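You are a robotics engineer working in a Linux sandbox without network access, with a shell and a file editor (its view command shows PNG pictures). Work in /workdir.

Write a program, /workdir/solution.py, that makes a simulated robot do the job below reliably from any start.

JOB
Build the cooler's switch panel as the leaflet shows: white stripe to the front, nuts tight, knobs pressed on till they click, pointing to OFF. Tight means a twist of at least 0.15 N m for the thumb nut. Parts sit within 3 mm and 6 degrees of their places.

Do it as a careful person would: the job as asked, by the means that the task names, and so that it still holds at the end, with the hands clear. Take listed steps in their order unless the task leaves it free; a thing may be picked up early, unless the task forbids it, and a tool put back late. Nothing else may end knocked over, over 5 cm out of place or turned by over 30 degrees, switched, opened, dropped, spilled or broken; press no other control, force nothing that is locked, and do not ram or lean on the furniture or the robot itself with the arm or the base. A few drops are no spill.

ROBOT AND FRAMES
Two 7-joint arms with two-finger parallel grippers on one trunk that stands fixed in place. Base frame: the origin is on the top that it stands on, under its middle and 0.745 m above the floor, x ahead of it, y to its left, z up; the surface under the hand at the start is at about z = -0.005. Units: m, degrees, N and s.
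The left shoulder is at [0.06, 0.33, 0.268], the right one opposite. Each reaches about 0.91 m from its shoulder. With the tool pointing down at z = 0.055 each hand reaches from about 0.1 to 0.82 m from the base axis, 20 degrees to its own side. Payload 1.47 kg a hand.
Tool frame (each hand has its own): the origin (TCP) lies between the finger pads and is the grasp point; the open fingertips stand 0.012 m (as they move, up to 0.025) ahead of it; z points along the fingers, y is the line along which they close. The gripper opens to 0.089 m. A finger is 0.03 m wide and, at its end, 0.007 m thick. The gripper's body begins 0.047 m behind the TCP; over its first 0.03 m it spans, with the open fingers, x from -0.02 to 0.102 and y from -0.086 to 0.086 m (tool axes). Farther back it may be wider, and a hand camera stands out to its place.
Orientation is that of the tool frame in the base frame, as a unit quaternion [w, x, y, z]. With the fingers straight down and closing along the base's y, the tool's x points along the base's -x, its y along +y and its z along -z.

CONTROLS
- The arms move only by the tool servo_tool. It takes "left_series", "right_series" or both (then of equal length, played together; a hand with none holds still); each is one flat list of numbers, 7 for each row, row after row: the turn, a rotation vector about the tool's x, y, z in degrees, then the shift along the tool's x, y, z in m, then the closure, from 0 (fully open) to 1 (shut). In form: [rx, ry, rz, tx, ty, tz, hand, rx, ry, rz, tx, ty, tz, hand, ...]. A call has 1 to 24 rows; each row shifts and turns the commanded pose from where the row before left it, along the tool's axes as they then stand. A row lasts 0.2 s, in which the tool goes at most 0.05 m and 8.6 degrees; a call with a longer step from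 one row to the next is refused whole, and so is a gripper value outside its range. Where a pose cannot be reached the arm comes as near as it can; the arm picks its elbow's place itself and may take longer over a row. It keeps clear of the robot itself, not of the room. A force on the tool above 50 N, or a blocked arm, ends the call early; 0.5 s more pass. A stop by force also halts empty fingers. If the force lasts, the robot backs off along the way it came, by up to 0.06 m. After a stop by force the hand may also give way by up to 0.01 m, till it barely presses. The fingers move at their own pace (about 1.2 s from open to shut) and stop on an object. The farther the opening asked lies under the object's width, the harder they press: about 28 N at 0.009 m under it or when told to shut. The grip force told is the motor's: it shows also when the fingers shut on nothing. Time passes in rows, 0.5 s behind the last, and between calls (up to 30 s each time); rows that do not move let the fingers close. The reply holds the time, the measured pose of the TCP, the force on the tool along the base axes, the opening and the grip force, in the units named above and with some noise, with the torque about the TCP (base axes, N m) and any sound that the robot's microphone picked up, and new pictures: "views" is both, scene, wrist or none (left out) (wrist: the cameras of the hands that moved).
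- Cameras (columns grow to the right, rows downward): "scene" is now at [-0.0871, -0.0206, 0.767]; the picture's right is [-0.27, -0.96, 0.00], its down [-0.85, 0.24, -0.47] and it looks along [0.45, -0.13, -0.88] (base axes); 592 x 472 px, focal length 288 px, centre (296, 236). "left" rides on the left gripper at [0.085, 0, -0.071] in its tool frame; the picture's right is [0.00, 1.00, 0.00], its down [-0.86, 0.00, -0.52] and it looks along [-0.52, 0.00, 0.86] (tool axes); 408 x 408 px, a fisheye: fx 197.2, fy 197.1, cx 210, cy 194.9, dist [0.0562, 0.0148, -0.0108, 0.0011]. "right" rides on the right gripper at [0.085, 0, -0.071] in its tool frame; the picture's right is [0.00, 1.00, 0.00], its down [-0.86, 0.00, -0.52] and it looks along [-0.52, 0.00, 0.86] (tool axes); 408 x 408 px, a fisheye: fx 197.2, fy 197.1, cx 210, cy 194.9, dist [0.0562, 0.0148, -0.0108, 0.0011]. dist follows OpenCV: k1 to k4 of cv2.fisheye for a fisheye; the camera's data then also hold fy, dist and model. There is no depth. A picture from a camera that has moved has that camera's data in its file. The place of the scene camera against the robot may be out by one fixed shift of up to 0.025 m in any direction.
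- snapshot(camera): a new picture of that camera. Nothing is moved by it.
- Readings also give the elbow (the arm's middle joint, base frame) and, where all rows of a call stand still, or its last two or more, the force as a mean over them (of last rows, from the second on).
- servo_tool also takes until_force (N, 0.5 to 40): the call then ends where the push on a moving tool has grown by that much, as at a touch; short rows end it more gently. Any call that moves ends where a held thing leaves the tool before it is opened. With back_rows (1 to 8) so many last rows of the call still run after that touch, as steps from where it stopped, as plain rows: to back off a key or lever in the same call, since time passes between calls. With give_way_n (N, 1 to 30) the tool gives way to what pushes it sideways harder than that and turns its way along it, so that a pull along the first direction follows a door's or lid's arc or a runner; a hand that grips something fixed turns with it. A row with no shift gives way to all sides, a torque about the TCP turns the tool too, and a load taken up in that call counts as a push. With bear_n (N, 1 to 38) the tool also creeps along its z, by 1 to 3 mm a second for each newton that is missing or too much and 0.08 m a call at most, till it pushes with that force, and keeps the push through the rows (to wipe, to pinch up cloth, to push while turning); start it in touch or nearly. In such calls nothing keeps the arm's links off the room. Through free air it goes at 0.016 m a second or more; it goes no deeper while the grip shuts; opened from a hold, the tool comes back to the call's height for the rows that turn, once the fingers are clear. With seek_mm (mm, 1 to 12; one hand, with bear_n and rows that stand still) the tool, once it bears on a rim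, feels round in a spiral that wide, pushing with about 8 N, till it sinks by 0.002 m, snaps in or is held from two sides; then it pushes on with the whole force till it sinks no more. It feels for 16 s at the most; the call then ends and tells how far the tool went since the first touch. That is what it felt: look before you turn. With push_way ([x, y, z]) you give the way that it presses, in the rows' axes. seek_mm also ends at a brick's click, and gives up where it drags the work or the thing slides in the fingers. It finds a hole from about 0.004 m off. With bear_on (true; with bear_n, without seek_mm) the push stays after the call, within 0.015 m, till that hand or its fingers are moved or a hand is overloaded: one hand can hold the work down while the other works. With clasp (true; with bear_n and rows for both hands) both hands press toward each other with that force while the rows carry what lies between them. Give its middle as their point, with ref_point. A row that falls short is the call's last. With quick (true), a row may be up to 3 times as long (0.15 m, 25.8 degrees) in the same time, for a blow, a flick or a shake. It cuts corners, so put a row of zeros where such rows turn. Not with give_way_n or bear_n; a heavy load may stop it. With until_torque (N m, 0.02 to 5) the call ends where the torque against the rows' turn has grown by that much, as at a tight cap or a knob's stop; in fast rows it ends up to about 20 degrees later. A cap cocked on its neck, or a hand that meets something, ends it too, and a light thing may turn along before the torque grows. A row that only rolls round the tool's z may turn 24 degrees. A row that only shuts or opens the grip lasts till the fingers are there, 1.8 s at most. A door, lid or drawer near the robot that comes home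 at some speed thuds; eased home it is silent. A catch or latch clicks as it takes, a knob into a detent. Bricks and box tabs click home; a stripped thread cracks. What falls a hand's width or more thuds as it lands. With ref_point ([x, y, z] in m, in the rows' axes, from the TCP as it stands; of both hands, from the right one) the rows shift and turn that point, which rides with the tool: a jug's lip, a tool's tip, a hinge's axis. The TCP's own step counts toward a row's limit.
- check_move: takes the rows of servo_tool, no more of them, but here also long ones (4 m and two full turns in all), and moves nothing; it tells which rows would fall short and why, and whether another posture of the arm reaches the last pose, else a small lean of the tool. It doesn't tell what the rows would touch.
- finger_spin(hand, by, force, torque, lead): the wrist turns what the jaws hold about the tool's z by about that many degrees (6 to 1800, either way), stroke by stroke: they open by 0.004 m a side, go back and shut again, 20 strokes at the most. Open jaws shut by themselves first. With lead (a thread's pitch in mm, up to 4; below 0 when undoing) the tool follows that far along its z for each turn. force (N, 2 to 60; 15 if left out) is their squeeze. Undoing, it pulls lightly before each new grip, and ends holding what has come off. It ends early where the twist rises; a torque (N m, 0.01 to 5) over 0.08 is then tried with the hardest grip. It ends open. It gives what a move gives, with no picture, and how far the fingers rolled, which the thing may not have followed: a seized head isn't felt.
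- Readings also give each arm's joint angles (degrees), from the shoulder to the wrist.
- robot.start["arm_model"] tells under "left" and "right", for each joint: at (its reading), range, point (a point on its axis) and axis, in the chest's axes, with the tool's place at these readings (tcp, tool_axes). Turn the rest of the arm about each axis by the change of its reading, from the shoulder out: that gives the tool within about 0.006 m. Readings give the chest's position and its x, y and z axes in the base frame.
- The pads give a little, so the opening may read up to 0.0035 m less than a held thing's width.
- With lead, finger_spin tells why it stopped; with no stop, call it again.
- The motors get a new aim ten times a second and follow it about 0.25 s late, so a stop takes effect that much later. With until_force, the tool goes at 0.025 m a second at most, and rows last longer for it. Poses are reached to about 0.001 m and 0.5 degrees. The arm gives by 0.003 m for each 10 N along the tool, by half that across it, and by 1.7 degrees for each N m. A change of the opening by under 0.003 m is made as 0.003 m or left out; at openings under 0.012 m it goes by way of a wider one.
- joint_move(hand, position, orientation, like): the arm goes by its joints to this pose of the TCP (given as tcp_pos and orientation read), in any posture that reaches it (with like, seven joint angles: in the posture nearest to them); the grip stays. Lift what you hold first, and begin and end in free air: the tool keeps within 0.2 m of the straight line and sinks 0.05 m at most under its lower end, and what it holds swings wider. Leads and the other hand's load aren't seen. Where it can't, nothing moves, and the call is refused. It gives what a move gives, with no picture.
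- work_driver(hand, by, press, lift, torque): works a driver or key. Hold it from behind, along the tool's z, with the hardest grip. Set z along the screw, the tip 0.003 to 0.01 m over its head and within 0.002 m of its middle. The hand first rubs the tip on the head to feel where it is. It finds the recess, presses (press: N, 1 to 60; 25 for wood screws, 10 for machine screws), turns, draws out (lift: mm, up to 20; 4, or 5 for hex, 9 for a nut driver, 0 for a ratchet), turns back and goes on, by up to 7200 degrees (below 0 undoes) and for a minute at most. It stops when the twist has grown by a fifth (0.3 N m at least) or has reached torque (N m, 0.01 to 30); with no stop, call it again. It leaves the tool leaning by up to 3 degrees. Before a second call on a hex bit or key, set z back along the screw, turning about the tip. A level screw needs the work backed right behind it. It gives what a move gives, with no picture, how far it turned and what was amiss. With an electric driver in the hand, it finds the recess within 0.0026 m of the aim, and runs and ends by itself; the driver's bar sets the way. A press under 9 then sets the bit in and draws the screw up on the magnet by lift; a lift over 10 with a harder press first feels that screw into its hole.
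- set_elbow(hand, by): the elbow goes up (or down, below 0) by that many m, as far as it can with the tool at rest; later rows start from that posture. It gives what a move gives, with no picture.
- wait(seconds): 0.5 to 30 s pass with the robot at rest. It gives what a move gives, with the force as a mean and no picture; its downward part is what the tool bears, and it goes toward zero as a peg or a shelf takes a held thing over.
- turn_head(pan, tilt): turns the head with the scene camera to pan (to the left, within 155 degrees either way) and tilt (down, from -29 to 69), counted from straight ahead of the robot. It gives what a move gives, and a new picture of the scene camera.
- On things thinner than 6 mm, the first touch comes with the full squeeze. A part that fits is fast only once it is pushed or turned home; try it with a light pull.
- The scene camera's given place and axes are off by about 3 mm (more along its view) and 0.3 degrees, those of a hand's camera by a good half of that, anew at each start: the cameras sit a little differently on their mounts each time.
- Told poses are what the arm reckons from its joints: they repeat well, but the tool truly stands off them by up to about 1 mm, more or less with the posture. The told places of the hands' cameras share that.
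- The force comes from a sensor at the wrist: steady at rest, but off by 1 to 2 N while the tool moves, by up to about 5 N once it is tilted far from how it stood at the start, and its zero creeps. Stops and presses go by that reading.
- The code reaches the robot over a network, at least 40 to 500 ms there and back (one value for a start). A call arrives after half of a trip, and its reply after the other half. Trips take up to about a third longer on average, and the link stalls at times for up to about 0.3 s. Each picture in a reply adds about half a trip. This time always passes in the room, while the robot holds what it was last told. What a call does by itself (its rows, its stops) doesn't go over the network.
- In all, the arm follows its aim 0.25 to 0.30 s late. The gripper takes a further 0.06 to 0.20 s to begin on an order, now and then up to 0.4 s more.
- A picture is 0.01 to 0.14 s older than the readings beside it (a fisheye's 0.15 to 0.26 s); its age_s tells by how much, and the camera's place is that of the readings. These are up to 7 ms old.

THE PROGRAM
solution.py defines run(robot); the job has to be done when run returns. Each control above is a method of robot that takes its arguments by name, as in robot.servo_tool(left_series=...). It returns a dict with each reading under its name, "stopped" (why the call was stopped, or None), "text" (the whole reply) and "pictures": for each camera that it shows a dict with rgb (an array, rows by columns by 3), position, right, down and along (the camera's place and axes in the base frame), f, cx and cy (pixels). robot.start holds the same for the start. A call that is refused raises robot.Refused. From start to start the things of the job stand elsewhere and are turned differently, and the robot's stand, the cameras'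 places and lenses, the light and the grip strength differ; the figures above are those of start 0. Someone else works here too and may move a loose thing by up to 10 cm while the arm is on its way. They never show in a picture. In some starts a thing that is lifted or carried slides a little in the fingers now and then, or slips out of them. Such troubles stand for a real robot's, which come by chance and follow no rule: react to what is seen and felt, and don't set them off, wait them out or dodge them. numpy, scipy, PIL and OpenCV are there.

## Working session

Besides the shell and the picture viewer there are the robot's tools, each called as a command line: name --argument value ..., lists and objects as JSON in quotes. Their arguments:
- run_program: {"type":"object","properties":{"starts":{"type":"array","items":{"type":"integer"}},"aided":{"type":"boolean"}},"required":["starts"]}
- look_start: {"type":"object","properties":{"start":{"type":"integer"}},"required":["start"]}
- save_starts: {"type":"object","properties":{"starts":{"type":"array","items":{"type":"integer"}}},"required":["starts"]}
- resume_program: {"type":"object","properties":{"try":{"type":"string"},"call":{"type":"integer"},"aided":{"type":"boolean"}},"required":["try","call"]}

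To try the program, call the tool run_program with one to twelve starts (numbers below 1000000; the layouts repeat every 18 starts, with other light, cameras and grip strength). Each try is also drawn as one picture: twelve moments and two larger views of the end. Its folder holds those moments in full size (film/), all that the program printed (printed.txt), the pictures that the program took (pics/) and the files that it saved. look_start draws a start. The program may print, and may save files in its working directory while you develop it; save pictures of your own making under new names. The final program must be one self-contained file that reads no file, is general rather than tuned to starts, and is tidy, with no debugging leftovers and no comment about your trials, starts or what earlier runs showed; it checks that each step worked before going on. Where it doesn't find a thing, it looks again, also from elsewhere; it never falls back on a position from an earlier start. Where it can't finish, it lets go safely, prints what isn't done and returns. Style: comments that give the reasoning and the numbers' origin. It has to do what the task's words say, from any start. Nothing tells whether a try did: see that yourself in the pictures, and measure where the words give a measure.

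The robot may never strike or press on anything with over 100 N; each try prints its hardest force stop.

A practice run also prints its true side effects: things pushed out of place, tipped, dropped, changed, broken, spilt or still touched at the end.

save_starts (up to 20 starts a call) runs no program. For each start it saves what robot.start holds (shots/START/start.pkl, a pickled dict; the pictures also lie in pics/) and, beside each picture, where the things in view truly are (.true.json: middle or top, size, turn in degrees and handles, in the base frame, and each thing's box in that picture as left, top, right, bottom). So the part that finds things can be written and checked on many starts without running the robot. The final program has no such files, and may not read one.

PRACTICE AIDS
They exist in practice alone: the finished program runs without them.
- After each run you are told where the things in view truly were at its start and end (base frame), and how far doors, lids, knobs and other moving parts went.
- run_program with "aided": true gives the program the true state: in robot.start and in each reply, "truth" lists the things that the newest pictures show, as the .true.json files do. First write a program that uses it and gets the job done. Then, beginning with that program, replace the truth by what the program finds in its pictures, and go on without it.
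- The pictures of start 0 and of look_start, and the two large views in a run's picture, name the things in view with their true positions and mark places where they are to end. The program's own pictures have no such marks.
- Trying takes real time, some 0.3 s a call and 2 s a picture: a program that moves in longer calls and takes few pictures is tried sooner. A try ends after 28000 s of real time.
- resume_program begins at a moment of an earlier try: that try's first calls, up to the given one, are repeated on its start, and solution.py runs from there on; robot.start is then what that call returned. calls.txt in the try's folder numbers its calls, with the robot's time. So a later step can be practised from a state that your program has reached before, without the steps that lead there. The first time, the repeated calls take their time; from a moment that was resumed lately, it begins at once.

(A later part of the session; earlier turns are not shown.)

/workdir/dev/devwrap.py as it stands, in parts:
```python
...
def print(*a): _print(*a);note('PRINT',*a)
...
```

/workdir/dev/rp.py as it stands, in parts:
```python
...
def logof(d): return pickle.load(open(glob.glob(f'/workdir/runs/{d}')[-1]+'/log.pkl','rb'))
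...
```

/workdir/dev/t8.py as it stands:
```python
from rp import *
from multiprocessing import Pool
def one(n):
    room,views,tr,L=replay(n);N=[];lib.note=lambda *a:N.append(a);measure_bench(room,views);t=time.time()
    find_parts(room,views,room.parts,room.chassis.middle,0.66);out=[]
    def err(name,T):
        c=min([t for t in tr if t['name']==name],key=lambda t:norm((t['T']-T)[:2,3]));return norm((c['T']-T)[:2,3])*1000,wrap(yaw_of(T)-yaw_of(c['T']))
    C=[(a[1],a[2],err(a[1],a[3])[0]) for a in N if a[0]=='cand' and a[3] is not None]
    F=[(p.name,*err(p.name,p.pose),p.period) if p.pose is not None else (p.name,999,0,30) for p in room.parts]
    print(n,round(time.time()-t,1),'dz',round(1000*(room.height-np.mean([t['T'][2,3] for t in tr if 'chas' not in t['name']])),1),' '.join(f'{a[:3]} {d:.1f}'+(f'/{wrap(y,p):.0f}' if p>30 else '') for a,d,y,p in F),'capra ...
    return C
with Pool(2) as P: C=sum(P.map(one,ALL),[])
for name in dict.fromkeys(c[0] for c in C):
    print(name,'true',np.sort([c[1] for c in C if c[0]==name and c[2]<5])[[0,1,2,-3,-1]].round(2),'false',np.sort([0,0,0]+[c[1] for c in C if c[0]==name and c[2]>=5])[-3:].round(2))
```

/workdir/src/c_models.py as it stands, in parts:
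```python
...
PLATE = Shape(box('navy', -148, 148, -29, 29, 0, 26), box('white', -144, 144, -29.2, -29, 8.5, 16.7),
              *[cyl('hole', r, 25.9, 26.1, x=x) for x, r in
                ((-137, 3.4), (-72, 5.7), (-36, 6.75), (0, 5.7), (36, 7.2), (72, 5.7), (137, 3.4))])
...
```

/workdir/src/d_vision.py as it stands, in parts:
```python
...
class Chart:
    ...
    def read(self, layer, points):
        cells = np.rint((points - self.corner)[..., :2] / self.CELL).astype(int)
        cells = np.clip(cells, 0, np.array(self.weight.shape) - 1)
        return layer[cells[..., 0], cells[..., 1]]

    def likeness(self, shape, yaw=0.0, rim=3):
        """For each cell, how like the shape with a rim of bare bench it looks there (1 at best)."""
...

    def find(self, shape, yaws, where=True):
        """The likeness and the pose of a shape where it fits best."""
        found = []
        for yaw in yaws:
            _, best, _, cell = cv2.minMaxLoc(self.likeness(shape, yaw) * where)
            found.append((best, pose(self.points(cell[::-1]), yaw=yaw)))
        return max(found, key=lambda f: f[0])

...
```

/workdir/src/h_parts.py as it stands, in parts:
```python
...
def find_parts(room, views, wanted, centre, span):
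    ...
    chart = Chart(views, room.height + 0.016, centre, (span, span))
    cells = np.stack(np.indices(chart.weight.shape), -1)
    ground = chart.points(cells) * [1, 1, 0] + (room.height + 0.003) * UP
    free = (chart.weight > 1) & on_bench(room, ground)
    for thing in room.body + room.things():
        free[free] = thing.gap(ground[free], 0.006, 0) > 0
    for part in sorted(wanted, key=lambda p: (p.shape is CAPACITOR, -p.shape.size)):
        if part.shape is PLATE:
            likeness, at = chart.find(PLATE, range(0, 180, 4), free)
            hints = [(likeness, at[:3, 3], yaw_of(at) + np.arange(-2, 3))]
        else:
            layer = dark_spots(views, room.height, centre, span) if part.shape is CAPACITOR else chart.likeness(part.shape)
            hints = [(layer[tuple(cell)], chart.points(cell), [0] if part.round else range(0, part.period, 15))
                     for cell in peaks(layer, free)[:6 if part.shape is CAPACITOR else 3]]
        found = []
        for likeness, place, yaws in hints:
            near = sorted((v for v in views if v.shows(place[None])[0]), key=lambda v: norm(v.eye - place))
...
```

View /tmp/a.png

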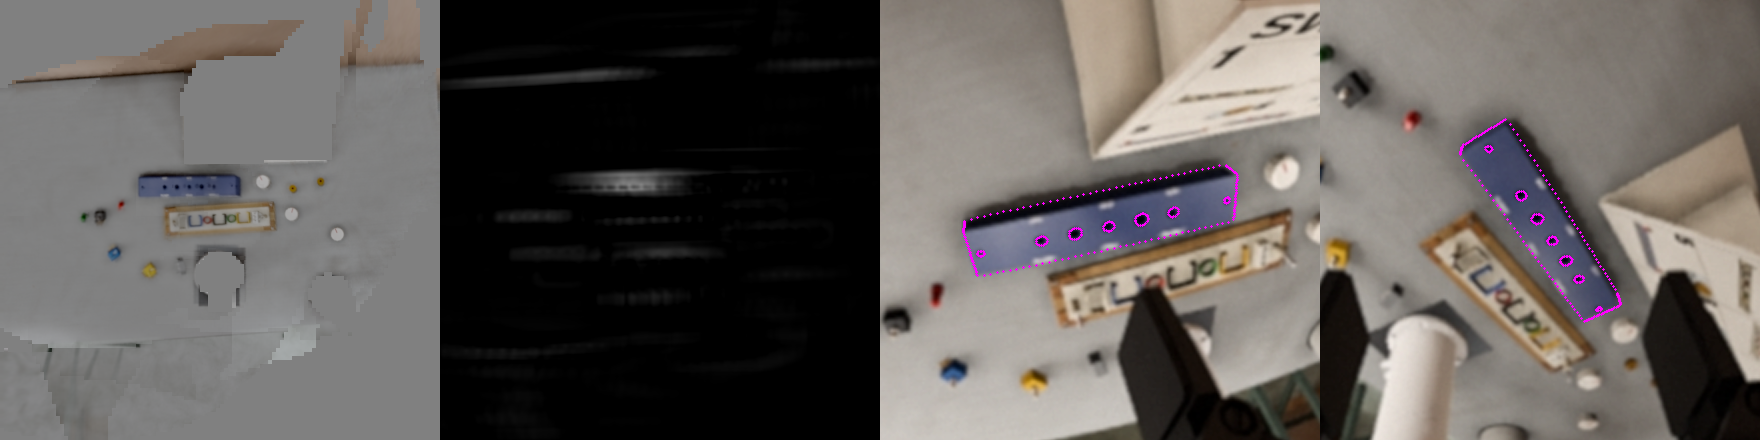

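```bash
cd /workdir && python - <<'EOF'
p='src/d_vision.py';s=open(p).read()
s=s.replace("def find(self, shape, yaws, where=True):","def find(self, shape, yaws, where=True, rim=3):").replace("self.likeness(shape, yaw) * where","self.likeness(shape, yaw, rim) * where")
open(p,'w').write(s)
p='src/h_parts.py';s=open(p).read()
s=s.replace("chart.find(PLATE, range(0, 180, 4), free)","chart.find(PLATE, range(0, 180, 4), free, rim=10)")
open(p,'w').write(s)
EOF
cd dev; python t8.py | grep -oE "^[0-9]+ |fac [0-9.]+/?[-0-9]*|^face.*" | tr '\n' ' '; cat dims.py; python - <<'EOF'
from rp import *
L=logof('005*');print(type(L),len(L),type(L[0]),[type(x) for x in L[0]] if isinstance(L[0],tuple) else L[0].keys())
EOF
sed -n 1,14p t3.py
```

```text
2  fac 0.4/-0 0  fac 0.7/0 3  fac 0.4/-0 1  fac 999.0 5  fac 0.6/0 7  fac 0.9/-0 6  fac 1.1/0 8  fac 1.2/0 9  fac 1.1/0 11  fac 0.4/0 10  fac 0.9/0 13  fac 0.7/0 16  fac 0.3/-0 14  fac 0.3/-0 15  fac 0.2/-0 17  fac 1.0/1 face plate true [0.28 0.28 0.35 0.56 0.65] false [0.   0.   0.13] from lib import *
def bind(shape,P):
    best=np.full(len(P),1e9);I=np.zeros(len(P),int);B=np.zeros(len(P),bool)
    for n,(c,h,rd,b) in enumerate(zip(shape.centre,shape.half,shape.round,shape.bore)):
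        rel=np.abs(P-c)
        for isb in ((0,1) if b>0 else (0,)):
            if rd: e=np.abs(norm(rel[:,:2])-(b if isb else h[0]))+np.maximum(rel[:,2]-h[2],0)
            else: e=np.sort(np.abs(rel-h),1)[:,:2].sum(1)+np.maximum(rel-h,0).sum(1)
            k=e<best-1e-9;best[k]=e[k];I[k]=n;B[k]=isb
    H=shape.half[I].copy();H[B,:2]=shape.bore[I][B,None]
    return I,B,(P-shape.centre[I])/H
def unbind(shape,b):
    I,B,U=b;H=shape.half[I].copy();H[B,:2]=shape.bore[I][B,None];return shape.centre[I]+U*H
def fitdims(make,par,obs,poses,spread=ON_BENCH,arms=(),masked=True,reaches=(5,3,2,2,2,2)):
    """obs: (view, pose index, key)"""
    names=list(par);p=np.array([par[n] for n in names],float);poses=list(poses);np_=len(p);nP=len(poses)
    def T_of(v,i,x=None):
        if i is None: return v.tool
        return poses[i] if x is None else nudged(poses[i],x[np_+6*i:np_+6*i+6])
    for reach in reaches:
        S={k:make(k,**dict(zip(names,p))) for _,_,k in obs}
        ms=[match(v,S[k],T_of(v,i),reach,masked) for v,i,k in obs];bs=[bind(S[o[2]],m[0]) for o,m in zip(obs,ms)]
        w=np.concatenate([m[3] for m in ms])
        def f(x):
            S={k:make(k,**dict(zip(names,p+x[:np_]*1000))) for k in set(o[2] for o in obs)};out=[]
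            for (v,i,k),m,b in zip(obs,ms,bs):
                cam=v.camera
                if v.arm in arms: j=np_+6*nP+6*arms.index(v.arm);cam=v.told@nudged(v.arm.lens_error,x[j:j+6])
                out.append(misfit(v,(unbind(S[k],b),)+m[1:],T_of(v,i,x),cam))
            return np.concatenate(out)
        x=solve(f,w,[0.002]*np_+list(spread)*nP+[.01]*6*len(arms),reach/2);r=f(x)
        p+=x[:np_]*1000;poses=[T_of(None,i,x) for i in range(nP)]
        for j,a in enumerate(arms): j=np_+6*nP+6*j;a.lens_error=nudged(a.lens_error,x[j:j+6])
    print({n:round(float(v),2) for n,v in zip(names,p)},'med',np.median(abs(r)).round(3))
    for T in poses: print('   ',fmt(T))
    for a in arms: E=a.lens_error;print('   ',a.side,E[:3,3]*1000,np.degrees(cv2.Rodrigues(E[:3,:3])[0].ravel()))
    return dict(zip(names,p)),poses
<class 'list'> 36 <class 'tuple'> [<class 'str'>, <class 'str'>, <class 'dict'>, <class 'dict'>, <class 'list'>]
from dims import *
L=pickle.load(open(glob.glob('../runs/005*/log.pkl')[0],'rb'))
A={n:FakeArm(n) for n in ('left','right')};V=[]
for l in L:
    A[l[1]].take(l[2]);V.append(View(l[3],A[l[1]]))
M=inverse(V[0].tool)@V[0].told;W=[]
for f in pics('002')[3:]:
    p=load(f);a=A['left' if 'left' in f else 'right'];v=View(p,a);v.tool=v.told@inverse(M);v.gap=0.089;W.append(v)
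def ch(k,wx,wy,wz,bx,by,ox,ix,oy,iy,h,lip,r1,b1,r2,b2,rh,sx,sr,s0,s1):
    def seat(c,x): return [box(c,x-ox,x-ix,-oy,oy,9,h),box(c,x+ix,x+ox,-oy,oy,9,h),box(c,x-ix,x+ix,-oy,-iy,9,h),box(c,x-ix,x-lip,iy,oy,9,h),box(c,x+lip,x+ix,iy,oy,9,h)]
    return Shape(box('wood',-wx,wx,-wy,wy,-1,wz),box('cream',-bx,bx,-by,by,5,9),*seat('blue',-72),*seat('black',0),*seat('yellow',72),cyl('red',r1,9,rh,x=-36,bore=b1),cyl('green',r2,9,rh,x=36,bore=b2),box('cream',102,118,-18,18,9,21),
      *[s for x in (-sx,sx) for s in (cyl('cream',6,9,s0,x=x),cyl('steel',sr,s0,s1,x=x))])
fitdims(ch,dict(wx=161,wy=42,wz=5,bx=148,by=29,ox=18.5,ix=16,oy=16.5,iy=14,h=17,lip=11.5,r1=11.5,b1=9,r2=12.5,b2=10,rh=17,sx=137,sr=3,s0=32,s1=54),
  [(V[i],0,0) for i in list(range(6))+list(range(15,21))]+[(W[i],0,0) for i in (9,10,11)],[pose([.2145,-.0325,-.007],yaw=-91.7)],LEVEL,tuple(A.values()))
```

```bash
cd /workdir && wc -l src/*.py dev/*.py && cat src/a_head.py src/b_shape.py src/c_models.py
```

```text
    88 src/a_head.py
   129 src/b_shape.py
    56 src/c_models.py
   396 src/d_vision.py
   108 src/e_body.py
   267 src/f_arm.py
    87 src/g_survey.py
    97 src/h_parts.py
   103 dev/base0.py
    27 dev/devwrap.py
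    37 dev/dims.py
    21 dev/e1.py
    27 dev/e2.py
    27 dev/e3.py
    22 dev/e4.py
    13 dev/e5.py
    36 dev/e6.py
    53 dev/e7.py
     5 dev/e8.py
    19 dev/fake.py
    16 dev/kin0.py
    19 dev/lib.py
    24 dev/maps.py
    17 dev/ov.py
    37 dev/rp.py
    20 dev/t1.py
    12 dev/t10.py
    21 dev/t2.py
    44 dev/t3.py
    13 dev/t4.py
    15 dev/t5.py
    17 dev/t6.py
    11 dev/t7.py
    14 dev/t8.py
    29 dev/t9.py
    24 dev/vt.py
  1951 total
"""Builds the cooler's switch panel in the leaflet's order."""
import itertools

import cv2
import numpy as np
from scipy.sparse.csgraph import dijkstra
from scipy.spatial import Delaunay
from scipy.spatial.distance import cdist
from scipy.spatial.transform import Rotation

MM = 0.001
UP = np.array([0.0, 0.0, 1.0])


class Trouble(Exception):
    """A step did not go as meant; the message says what was seen or felt."""


class NoWay(Trouble):
    """A move was not begun, because it could not be made safely."""


# ----------------------------------------------------------------------------
# Poses: 4 x 4 matrices, metres and degrees
# ----------------------------------------------------------------------------

def turn(axis, degrees):
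    """Rotation matrices about axis 0, 1 or 2."""
    a = np.radians(degrees)
    i, j = (axis + 1) % 3, (axis + 2) % 3
    m = np.zeros(np.shape(a) + (3, 3))
    m[..., axis, axis] = 1
    m[..., i, i] = m[..., j, j] = np.cos(a)
    m[..., j, i] = np.sin(a)
    m[..., i, j] = -np.sin(a)
    return m


def pose(place=(0, 0, 0), rotation=None, yaw=0.0):
    m = np.eye(4)
    m[:3, :3] = turn(2, yaw) if rotation is None else rotation
    m[:3, 3] = place
    return m


def inverse(m):
    return pose(-m[:3, :3].T @ m[:3, 3], m[:3, :3].T)


def apply(m, points):
    return np.asarray(points) @ m[:3, :3].T + m[:3, 3]


def shifted(m, by):
    return pose(m[:3, 3] + by, m[:3, :3])


def nudged(m, step):
    """m shifted by step[:3] and turned about its own origin by step[3:] (radians)."""
    return pose(m[:3, 3] + step[:3], cv2.Rodrigues(np.array(step[3:], float))[0] @ m[:3, :3])


def yaw_of(m):
    return np.degrees(np.arctan2(m[1, 0], m[0, 0]))


def lean_of(m):
    return np.degrees(np.arccos(np.clip(m[2, 2], -1, 1)))


def wrap(degrees, period=360.0):
    return (degrees + period / 2) % period - period / 2


def norm(v):
    return np.sqrt(np.sum(np.square(v), axis=-1))


def unit(v):
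    return v / (norm(v)[..., None] + 1e-12)


def apart(a, b):
    """Distance and angle between two poses."""
    cos = (np.trace(a[:3, :3].T @ b[:3, :3]) - 1) / 2
    return norm(a[:3, 3] - b[:3, 3]), np.degrees(np.arccos(np.clip(cos, -1, 1)))


# ----------------------------------------------------------------------------
# Shapes: boxes and upright cylinders, used both for seeing and for clearance
# ----------------------------------------------------------------------------

# Colours as the cameras show them once the bench top is scaled to a grey of 115.
# A solid of 'any' colour only takes up room: its outline is not looked for.
COLOURS = {
    'bench': (115, 115, 115), 'blue': (12, 62, 122), 'black': (30, 30, 30),
    'yellow': (165, 125, 12), 'red': (135, 15, 10), 'green': (24, 82, 30),
    'brass': (135, 90, 12), 'navy': (48, 55, 100), 'white': (178, 170, 164),
    'cream': (165, 158, 142), 'wood': (135, 98, 58), 'steel': (140, 135, 130),
    'grey': (116, 116, 117), 'slate': (66, 66, 66), 'hole': (14, 14, 14),
    'flank': (118, 112, 106), 'any': (115, 115, 115),
}
LABELS = list(COLOURS)
PALETTE = np.array([COLOURS[name] for name in LABELS], np.float32)


def box(colour, x0, x1, y0, y1, z0, z1):
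    return colour, (x0, y0, z0), (x1, y1, z1), False, 0


def cyl(colour, radius, z0, z1, x=0, y=0, bore=0):
    return colour, (x - radius, y - radius, z0), (x + radius, y + radius, z1), True, bore


class Shape:
    """A rigid thing made of solids, which are given in millimetres."""

    def __init__(self, *solids):
        colour, low, high, is_round, bore = zip(*solids)
        low, high = np.array(low) * MM, np.array(high) * MM
        self.solids = solids
        self.label = np.array([LABELS.index(c) for c in colour])
        self.centre, self.half = (low + high) / 2, np.abs(high - low) / 2
        self.round, self.bore = np.array(is_round), np.array(bore) * MM
        self.low, self.high = (self.centre - self.half).min(0), (self.centre + self.half).max(0)
        self.middle = (self.low + self.high) / 2
        self.size = norm(self.high - self.middle)
        self._rims = None

    def rims(self):
        """Points along all sharp edges, about 2 mm apart, with their tangents."""
        if self._rims is None:
            points, tangents = [], []
            for c, h, is_round, bore in zip(self.centre, self.half, self.round, self.bore):
                for side in (1, -1) if h[2] > 0.3 * MM else (1,):
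                    for r in [r for r in (h[0], bore) if is_round and r > 0]:
                        a = np.linspace(0, 2 * np.pi, int(np.clip(r / MM * 3, 12, 48)), False)
                        points.append(c + np.c_[r * np.cos(a), r * np.sin(a), 0 * a + side * h[2]])
                        tangents.append(np.c_[-np.sin(a), np.cos(a), 0 * a])
                    for axis, other in itertools.product(range(3), (1, -1)):
                        if is_round or h[axis] < 0.9 * MM:
                            continue
                        count = int(np.clip(h[axis] / MM, 1, 40))
                        u = np.tile(np.insert([float(other), side], axis, 0), (count, 1))
                        u[:, axis] = np.linspace(-1, 1, count + 2)[1:-1]
                        points.append(c + u * h)
                        tangents.append(np.tile(np.eye(3)[axis], (count, 1)))
            self._rims = np.concatenate(points), np.concatenate(tangents)
        return self._rims

    def outline(self, eye):
        """The rims plus the cylinders' flanks as they are seen from eye."""
        points, tangents = ([a] for a in self.rims())
        for c, h in zip(self.centre[self.round], self.half[self.round]):
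            across = unit(np.array([c[1] - eye[1], eye[0] - c[0], 0])) * h[0]
            rise = np.linspace(-1, 1, int(h[2] / MM) + 2)[1:-1, None] * h[2] * UP
            points += [c + across + rise, c - across + rise]
            tangents.append(np.tile(UP, (2 * len(rise), 1)))
        return np.concatenate(points), np.concatenate(tangents)

    def cast(self, eye, points, grow=0.0):
        """First hit of the rays eye -> points: its label (0 for none) and its share of the way."""
        o = (eye - self.centre).astype(np.float32)
        d = (points - eye).astype(np.float32) + np.float32(1e-9)
        h = (self.half + grow).astype(np.float32)
        mid, span = -o.T[:, None] / d.T[..., None], h.T[:, None] / np.abs(d.T[..., None])
        near, far = (mid - span).max(0), (mid + span).min(0)
        k = self.round
        if k.any():
            flat = (d[:, :2] ** 2).sum(1)[:, None]
            closest = -(d[:, :2] @ o[k, :2].T) / flat
            miss = (d[:, :1] * o[k, 1] - d[:, 1:2] * o[k, 0]) ** 2 / flat
            outer = np.sqrt(np.maximum(h[k, 0] ** 2 - miss, 0) / flat)
            inner = np.sqrt(np.maximum(self.bore[k] ** 2 - miss, 0) / flat)
            enter = np.maximum(near[:, k], closest - outer)
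            near[:, k] = np.where(np.abs(enter - closest) < inner, closest + inner, enter)
            far[:, k] = np.minimum(far[:, k], closest + outer)
        near[(near >= far) | (near <= 0)] = np.inf
        share = near.min(1)
        return np.where(np.isfinite(share), self.label[near.argmin(1)], 0), share

    def distance(self, points):
        """Signed distance of points from the nearest solid."""
        rel = np.abs(points[..., None, :] - self.centre)
        d = rel - self.half
        k = self.round
        d[..., k, 0] = norm(rel[..., k, :2]) - self.half[k, 0]
        d[..., k, 1] = -1
        return (norm(np.maximum(d, 0)) + np.minimum(d.max(-1), 0)).min(-1)


class Thing:
    """A shape somewhere in the room; its pose is None while it has not been found."""

    def __init__(self, name, shape, at=None):
        self.name, self.shape, self.pose = name, shape, at

    @property
    def middle(self):
        return apply(self.pose, self.shape.middle)

    def gap(self, centres, radii, enough=0.07):
        """Room between this thing and each ball; more than enough is not worked out."""
        local = apply(inverse(self.pose), centres)
        gaps = norm(local - np.clip(local, self.shape.low, self.shape.high))
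        close = gaps - radii < enough
        gaps[close] = self.shape.distance(local[close])
        return gaps - radii

    def hides(self, eye, points, grow=1.5 * MM):
        back = inverse(self.pose)
        hidden = norm(np.cross(unit(points - eye), self.middle - eye)) < self.shape.size + 2 * grow
        if hidden.any():
            hidden[hidden] = self.shape.cast(apply(back, eye), apply(back, points[hidden]), grow)[1] < 1
        return hidden


# ----------------------------------------------------------------------------
# The panel's parts, measured in millimetres from close pictures.  Each has its
# origin under its middle; on the chassis x runs to the right and y to the back.
# ----------------------------------------------------------------------------

def switch_shape(colour):
    return Shape(box(colour, -14.7, 14.7, -12.7, 12.7, 0, 21), cyl(colour, 4.7, 21, 27.4), cyl('white', 3, 27.4, 40),
                 *[box('brass', x - 2.1, x + 2.1, 12.7, 21, 4.6, 5.1) for x in (-7.5, 0, 7.5)])


def switch_frame(colour, x):
    return [box(colour, x - 18.5, x + 18.5, -16.5, -13.6, 11, 17.4),
            *[box(colour, x + s * 15.7, x + s * 18.5, -13.6, 13.6, 11, 17.4) for s in (1, -1)],
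            *[box(colour, x + s * 11.1, x + s * 18.5, 13.6, 16.5, 11, 17.4) for s in (1, -1)]]


CHASSIS = Shape(box('wood', -162.5, 162.5, -43.5, 43.5, 0, 6), box('cream', -147.8, 147.8, -28.8, 28.8, 6, 11),
                *switch_frame('blue', -72), *switch_frame('black', 0), *switch_frame('yellow', 72),
                cyl('red', 11.4, 11, 17.3, x=-36, bore=8.5), cyl('green', 12.4, 11, 17.3, x=36, bore=9.5),
                box('cream', 102, 118, -18, 18, 11, 23),
                *[s for x in (-137, 137) for s in (cyl('cream', 6, 11, 34, x=x), cyl('steel', 2.8, 34, 55, x=x))])
PLATE = Shape(box('navy', -148, 148, -29, 29, 0, 26), box('white', -144, 144, -29.2, -29, 8.5, 16.7),
              *[cyl('hole', r, 25.9, 26.1, x=x) for x, r in
                ((-137, 3.4), (-72, 5.7), (-36, 6.75), (0, 5.7), (36, 7.2), (72, 5.7), (137, 3.4))])
LAMP = Shape(cyl('red', 7.7, 0, 12), cyl('red', 5.75, 12, 29.8))
FUSE = Shape(cyl('green', 8.8, 0, 12.8), cyl('green', 6.45, 12.8, 30.5))
CAPACITOR = Shape(box('slate', -8.6, 8.6, -17.6, 17.6, 0, 20.9), box('grey', -8.6, 8.6, -17.6, 17.6, 20.9, 21))
NUT = Shape(cyl('brass', 7, 0, 5), cyl('brass', 10.8, 5, 14.2), cyl('hole', 3, 14.1, 14.3))
KNOB = Shape(cyl('flank', 19, 0, 16.2), cyl('white', 19, 16.2, 17.3), box('red', -1.2, 1.2, 4.3, 16.7, 17.7, 17.9))

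# The leaflet is a tent card.  Its origin is the middle of its face's foot, from
# where the face leans back; all that lies behind the face counts as solid.
LEAFLET_FACE = Shape(box('flank', -210, 210, 0, 0.1, 0, 308))
LEAFLET = Shape(box('white', -213, 213, -3, 20, -5, 312), box('white', -213, 213, 0, 170, 0, 200))
LEAFLET_LEAN = pose(rotation=turn(0, -30))
WALL = Shape(box('wood', -3000, 3000, 0, 1000, -100, 2000))

# The wide open fingers' pads and tips in the tool frame, as their camera sees them.
PADS = Shape(*[solid for s in (1, -1) for solid in (
    box('hole', -13.8, 13.8, s * 44.2, s * 46.2, -30, 11.1), box('hole', -14.6, 14.6, s * 46.2, s * 52.2, -30, 11.9),
    box('any', 0, 20, s * 45, s * 56, -30, 0), box('any', -20, 20, s * 41, s * 56, -40, -28))])


def fingertip(gap):
    """How far the tips stand ahead of the TCP: the fingers swing on 55 mm links."""
    return np.sqrt(0.055 ** 2 - (gap / 2 - 0.009) ** 2) - 0.0298


def finger_shape(gap):
    g, tip = gap / 2 / MM, fingertip(gap) / MM
    return Shape(*[solid for s in (1, -1) for solid in (
        box('hole', -15, 15, s * g, s * (g + 7), tip - 38, tip),
        box('hole', -15, 15, s * (g + 2), s * (g + 12), tip - 45, tip - 18),
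        box('hole', -18, 18, s * g, s * (g + 40), tip - 75, tip - 38))])
```

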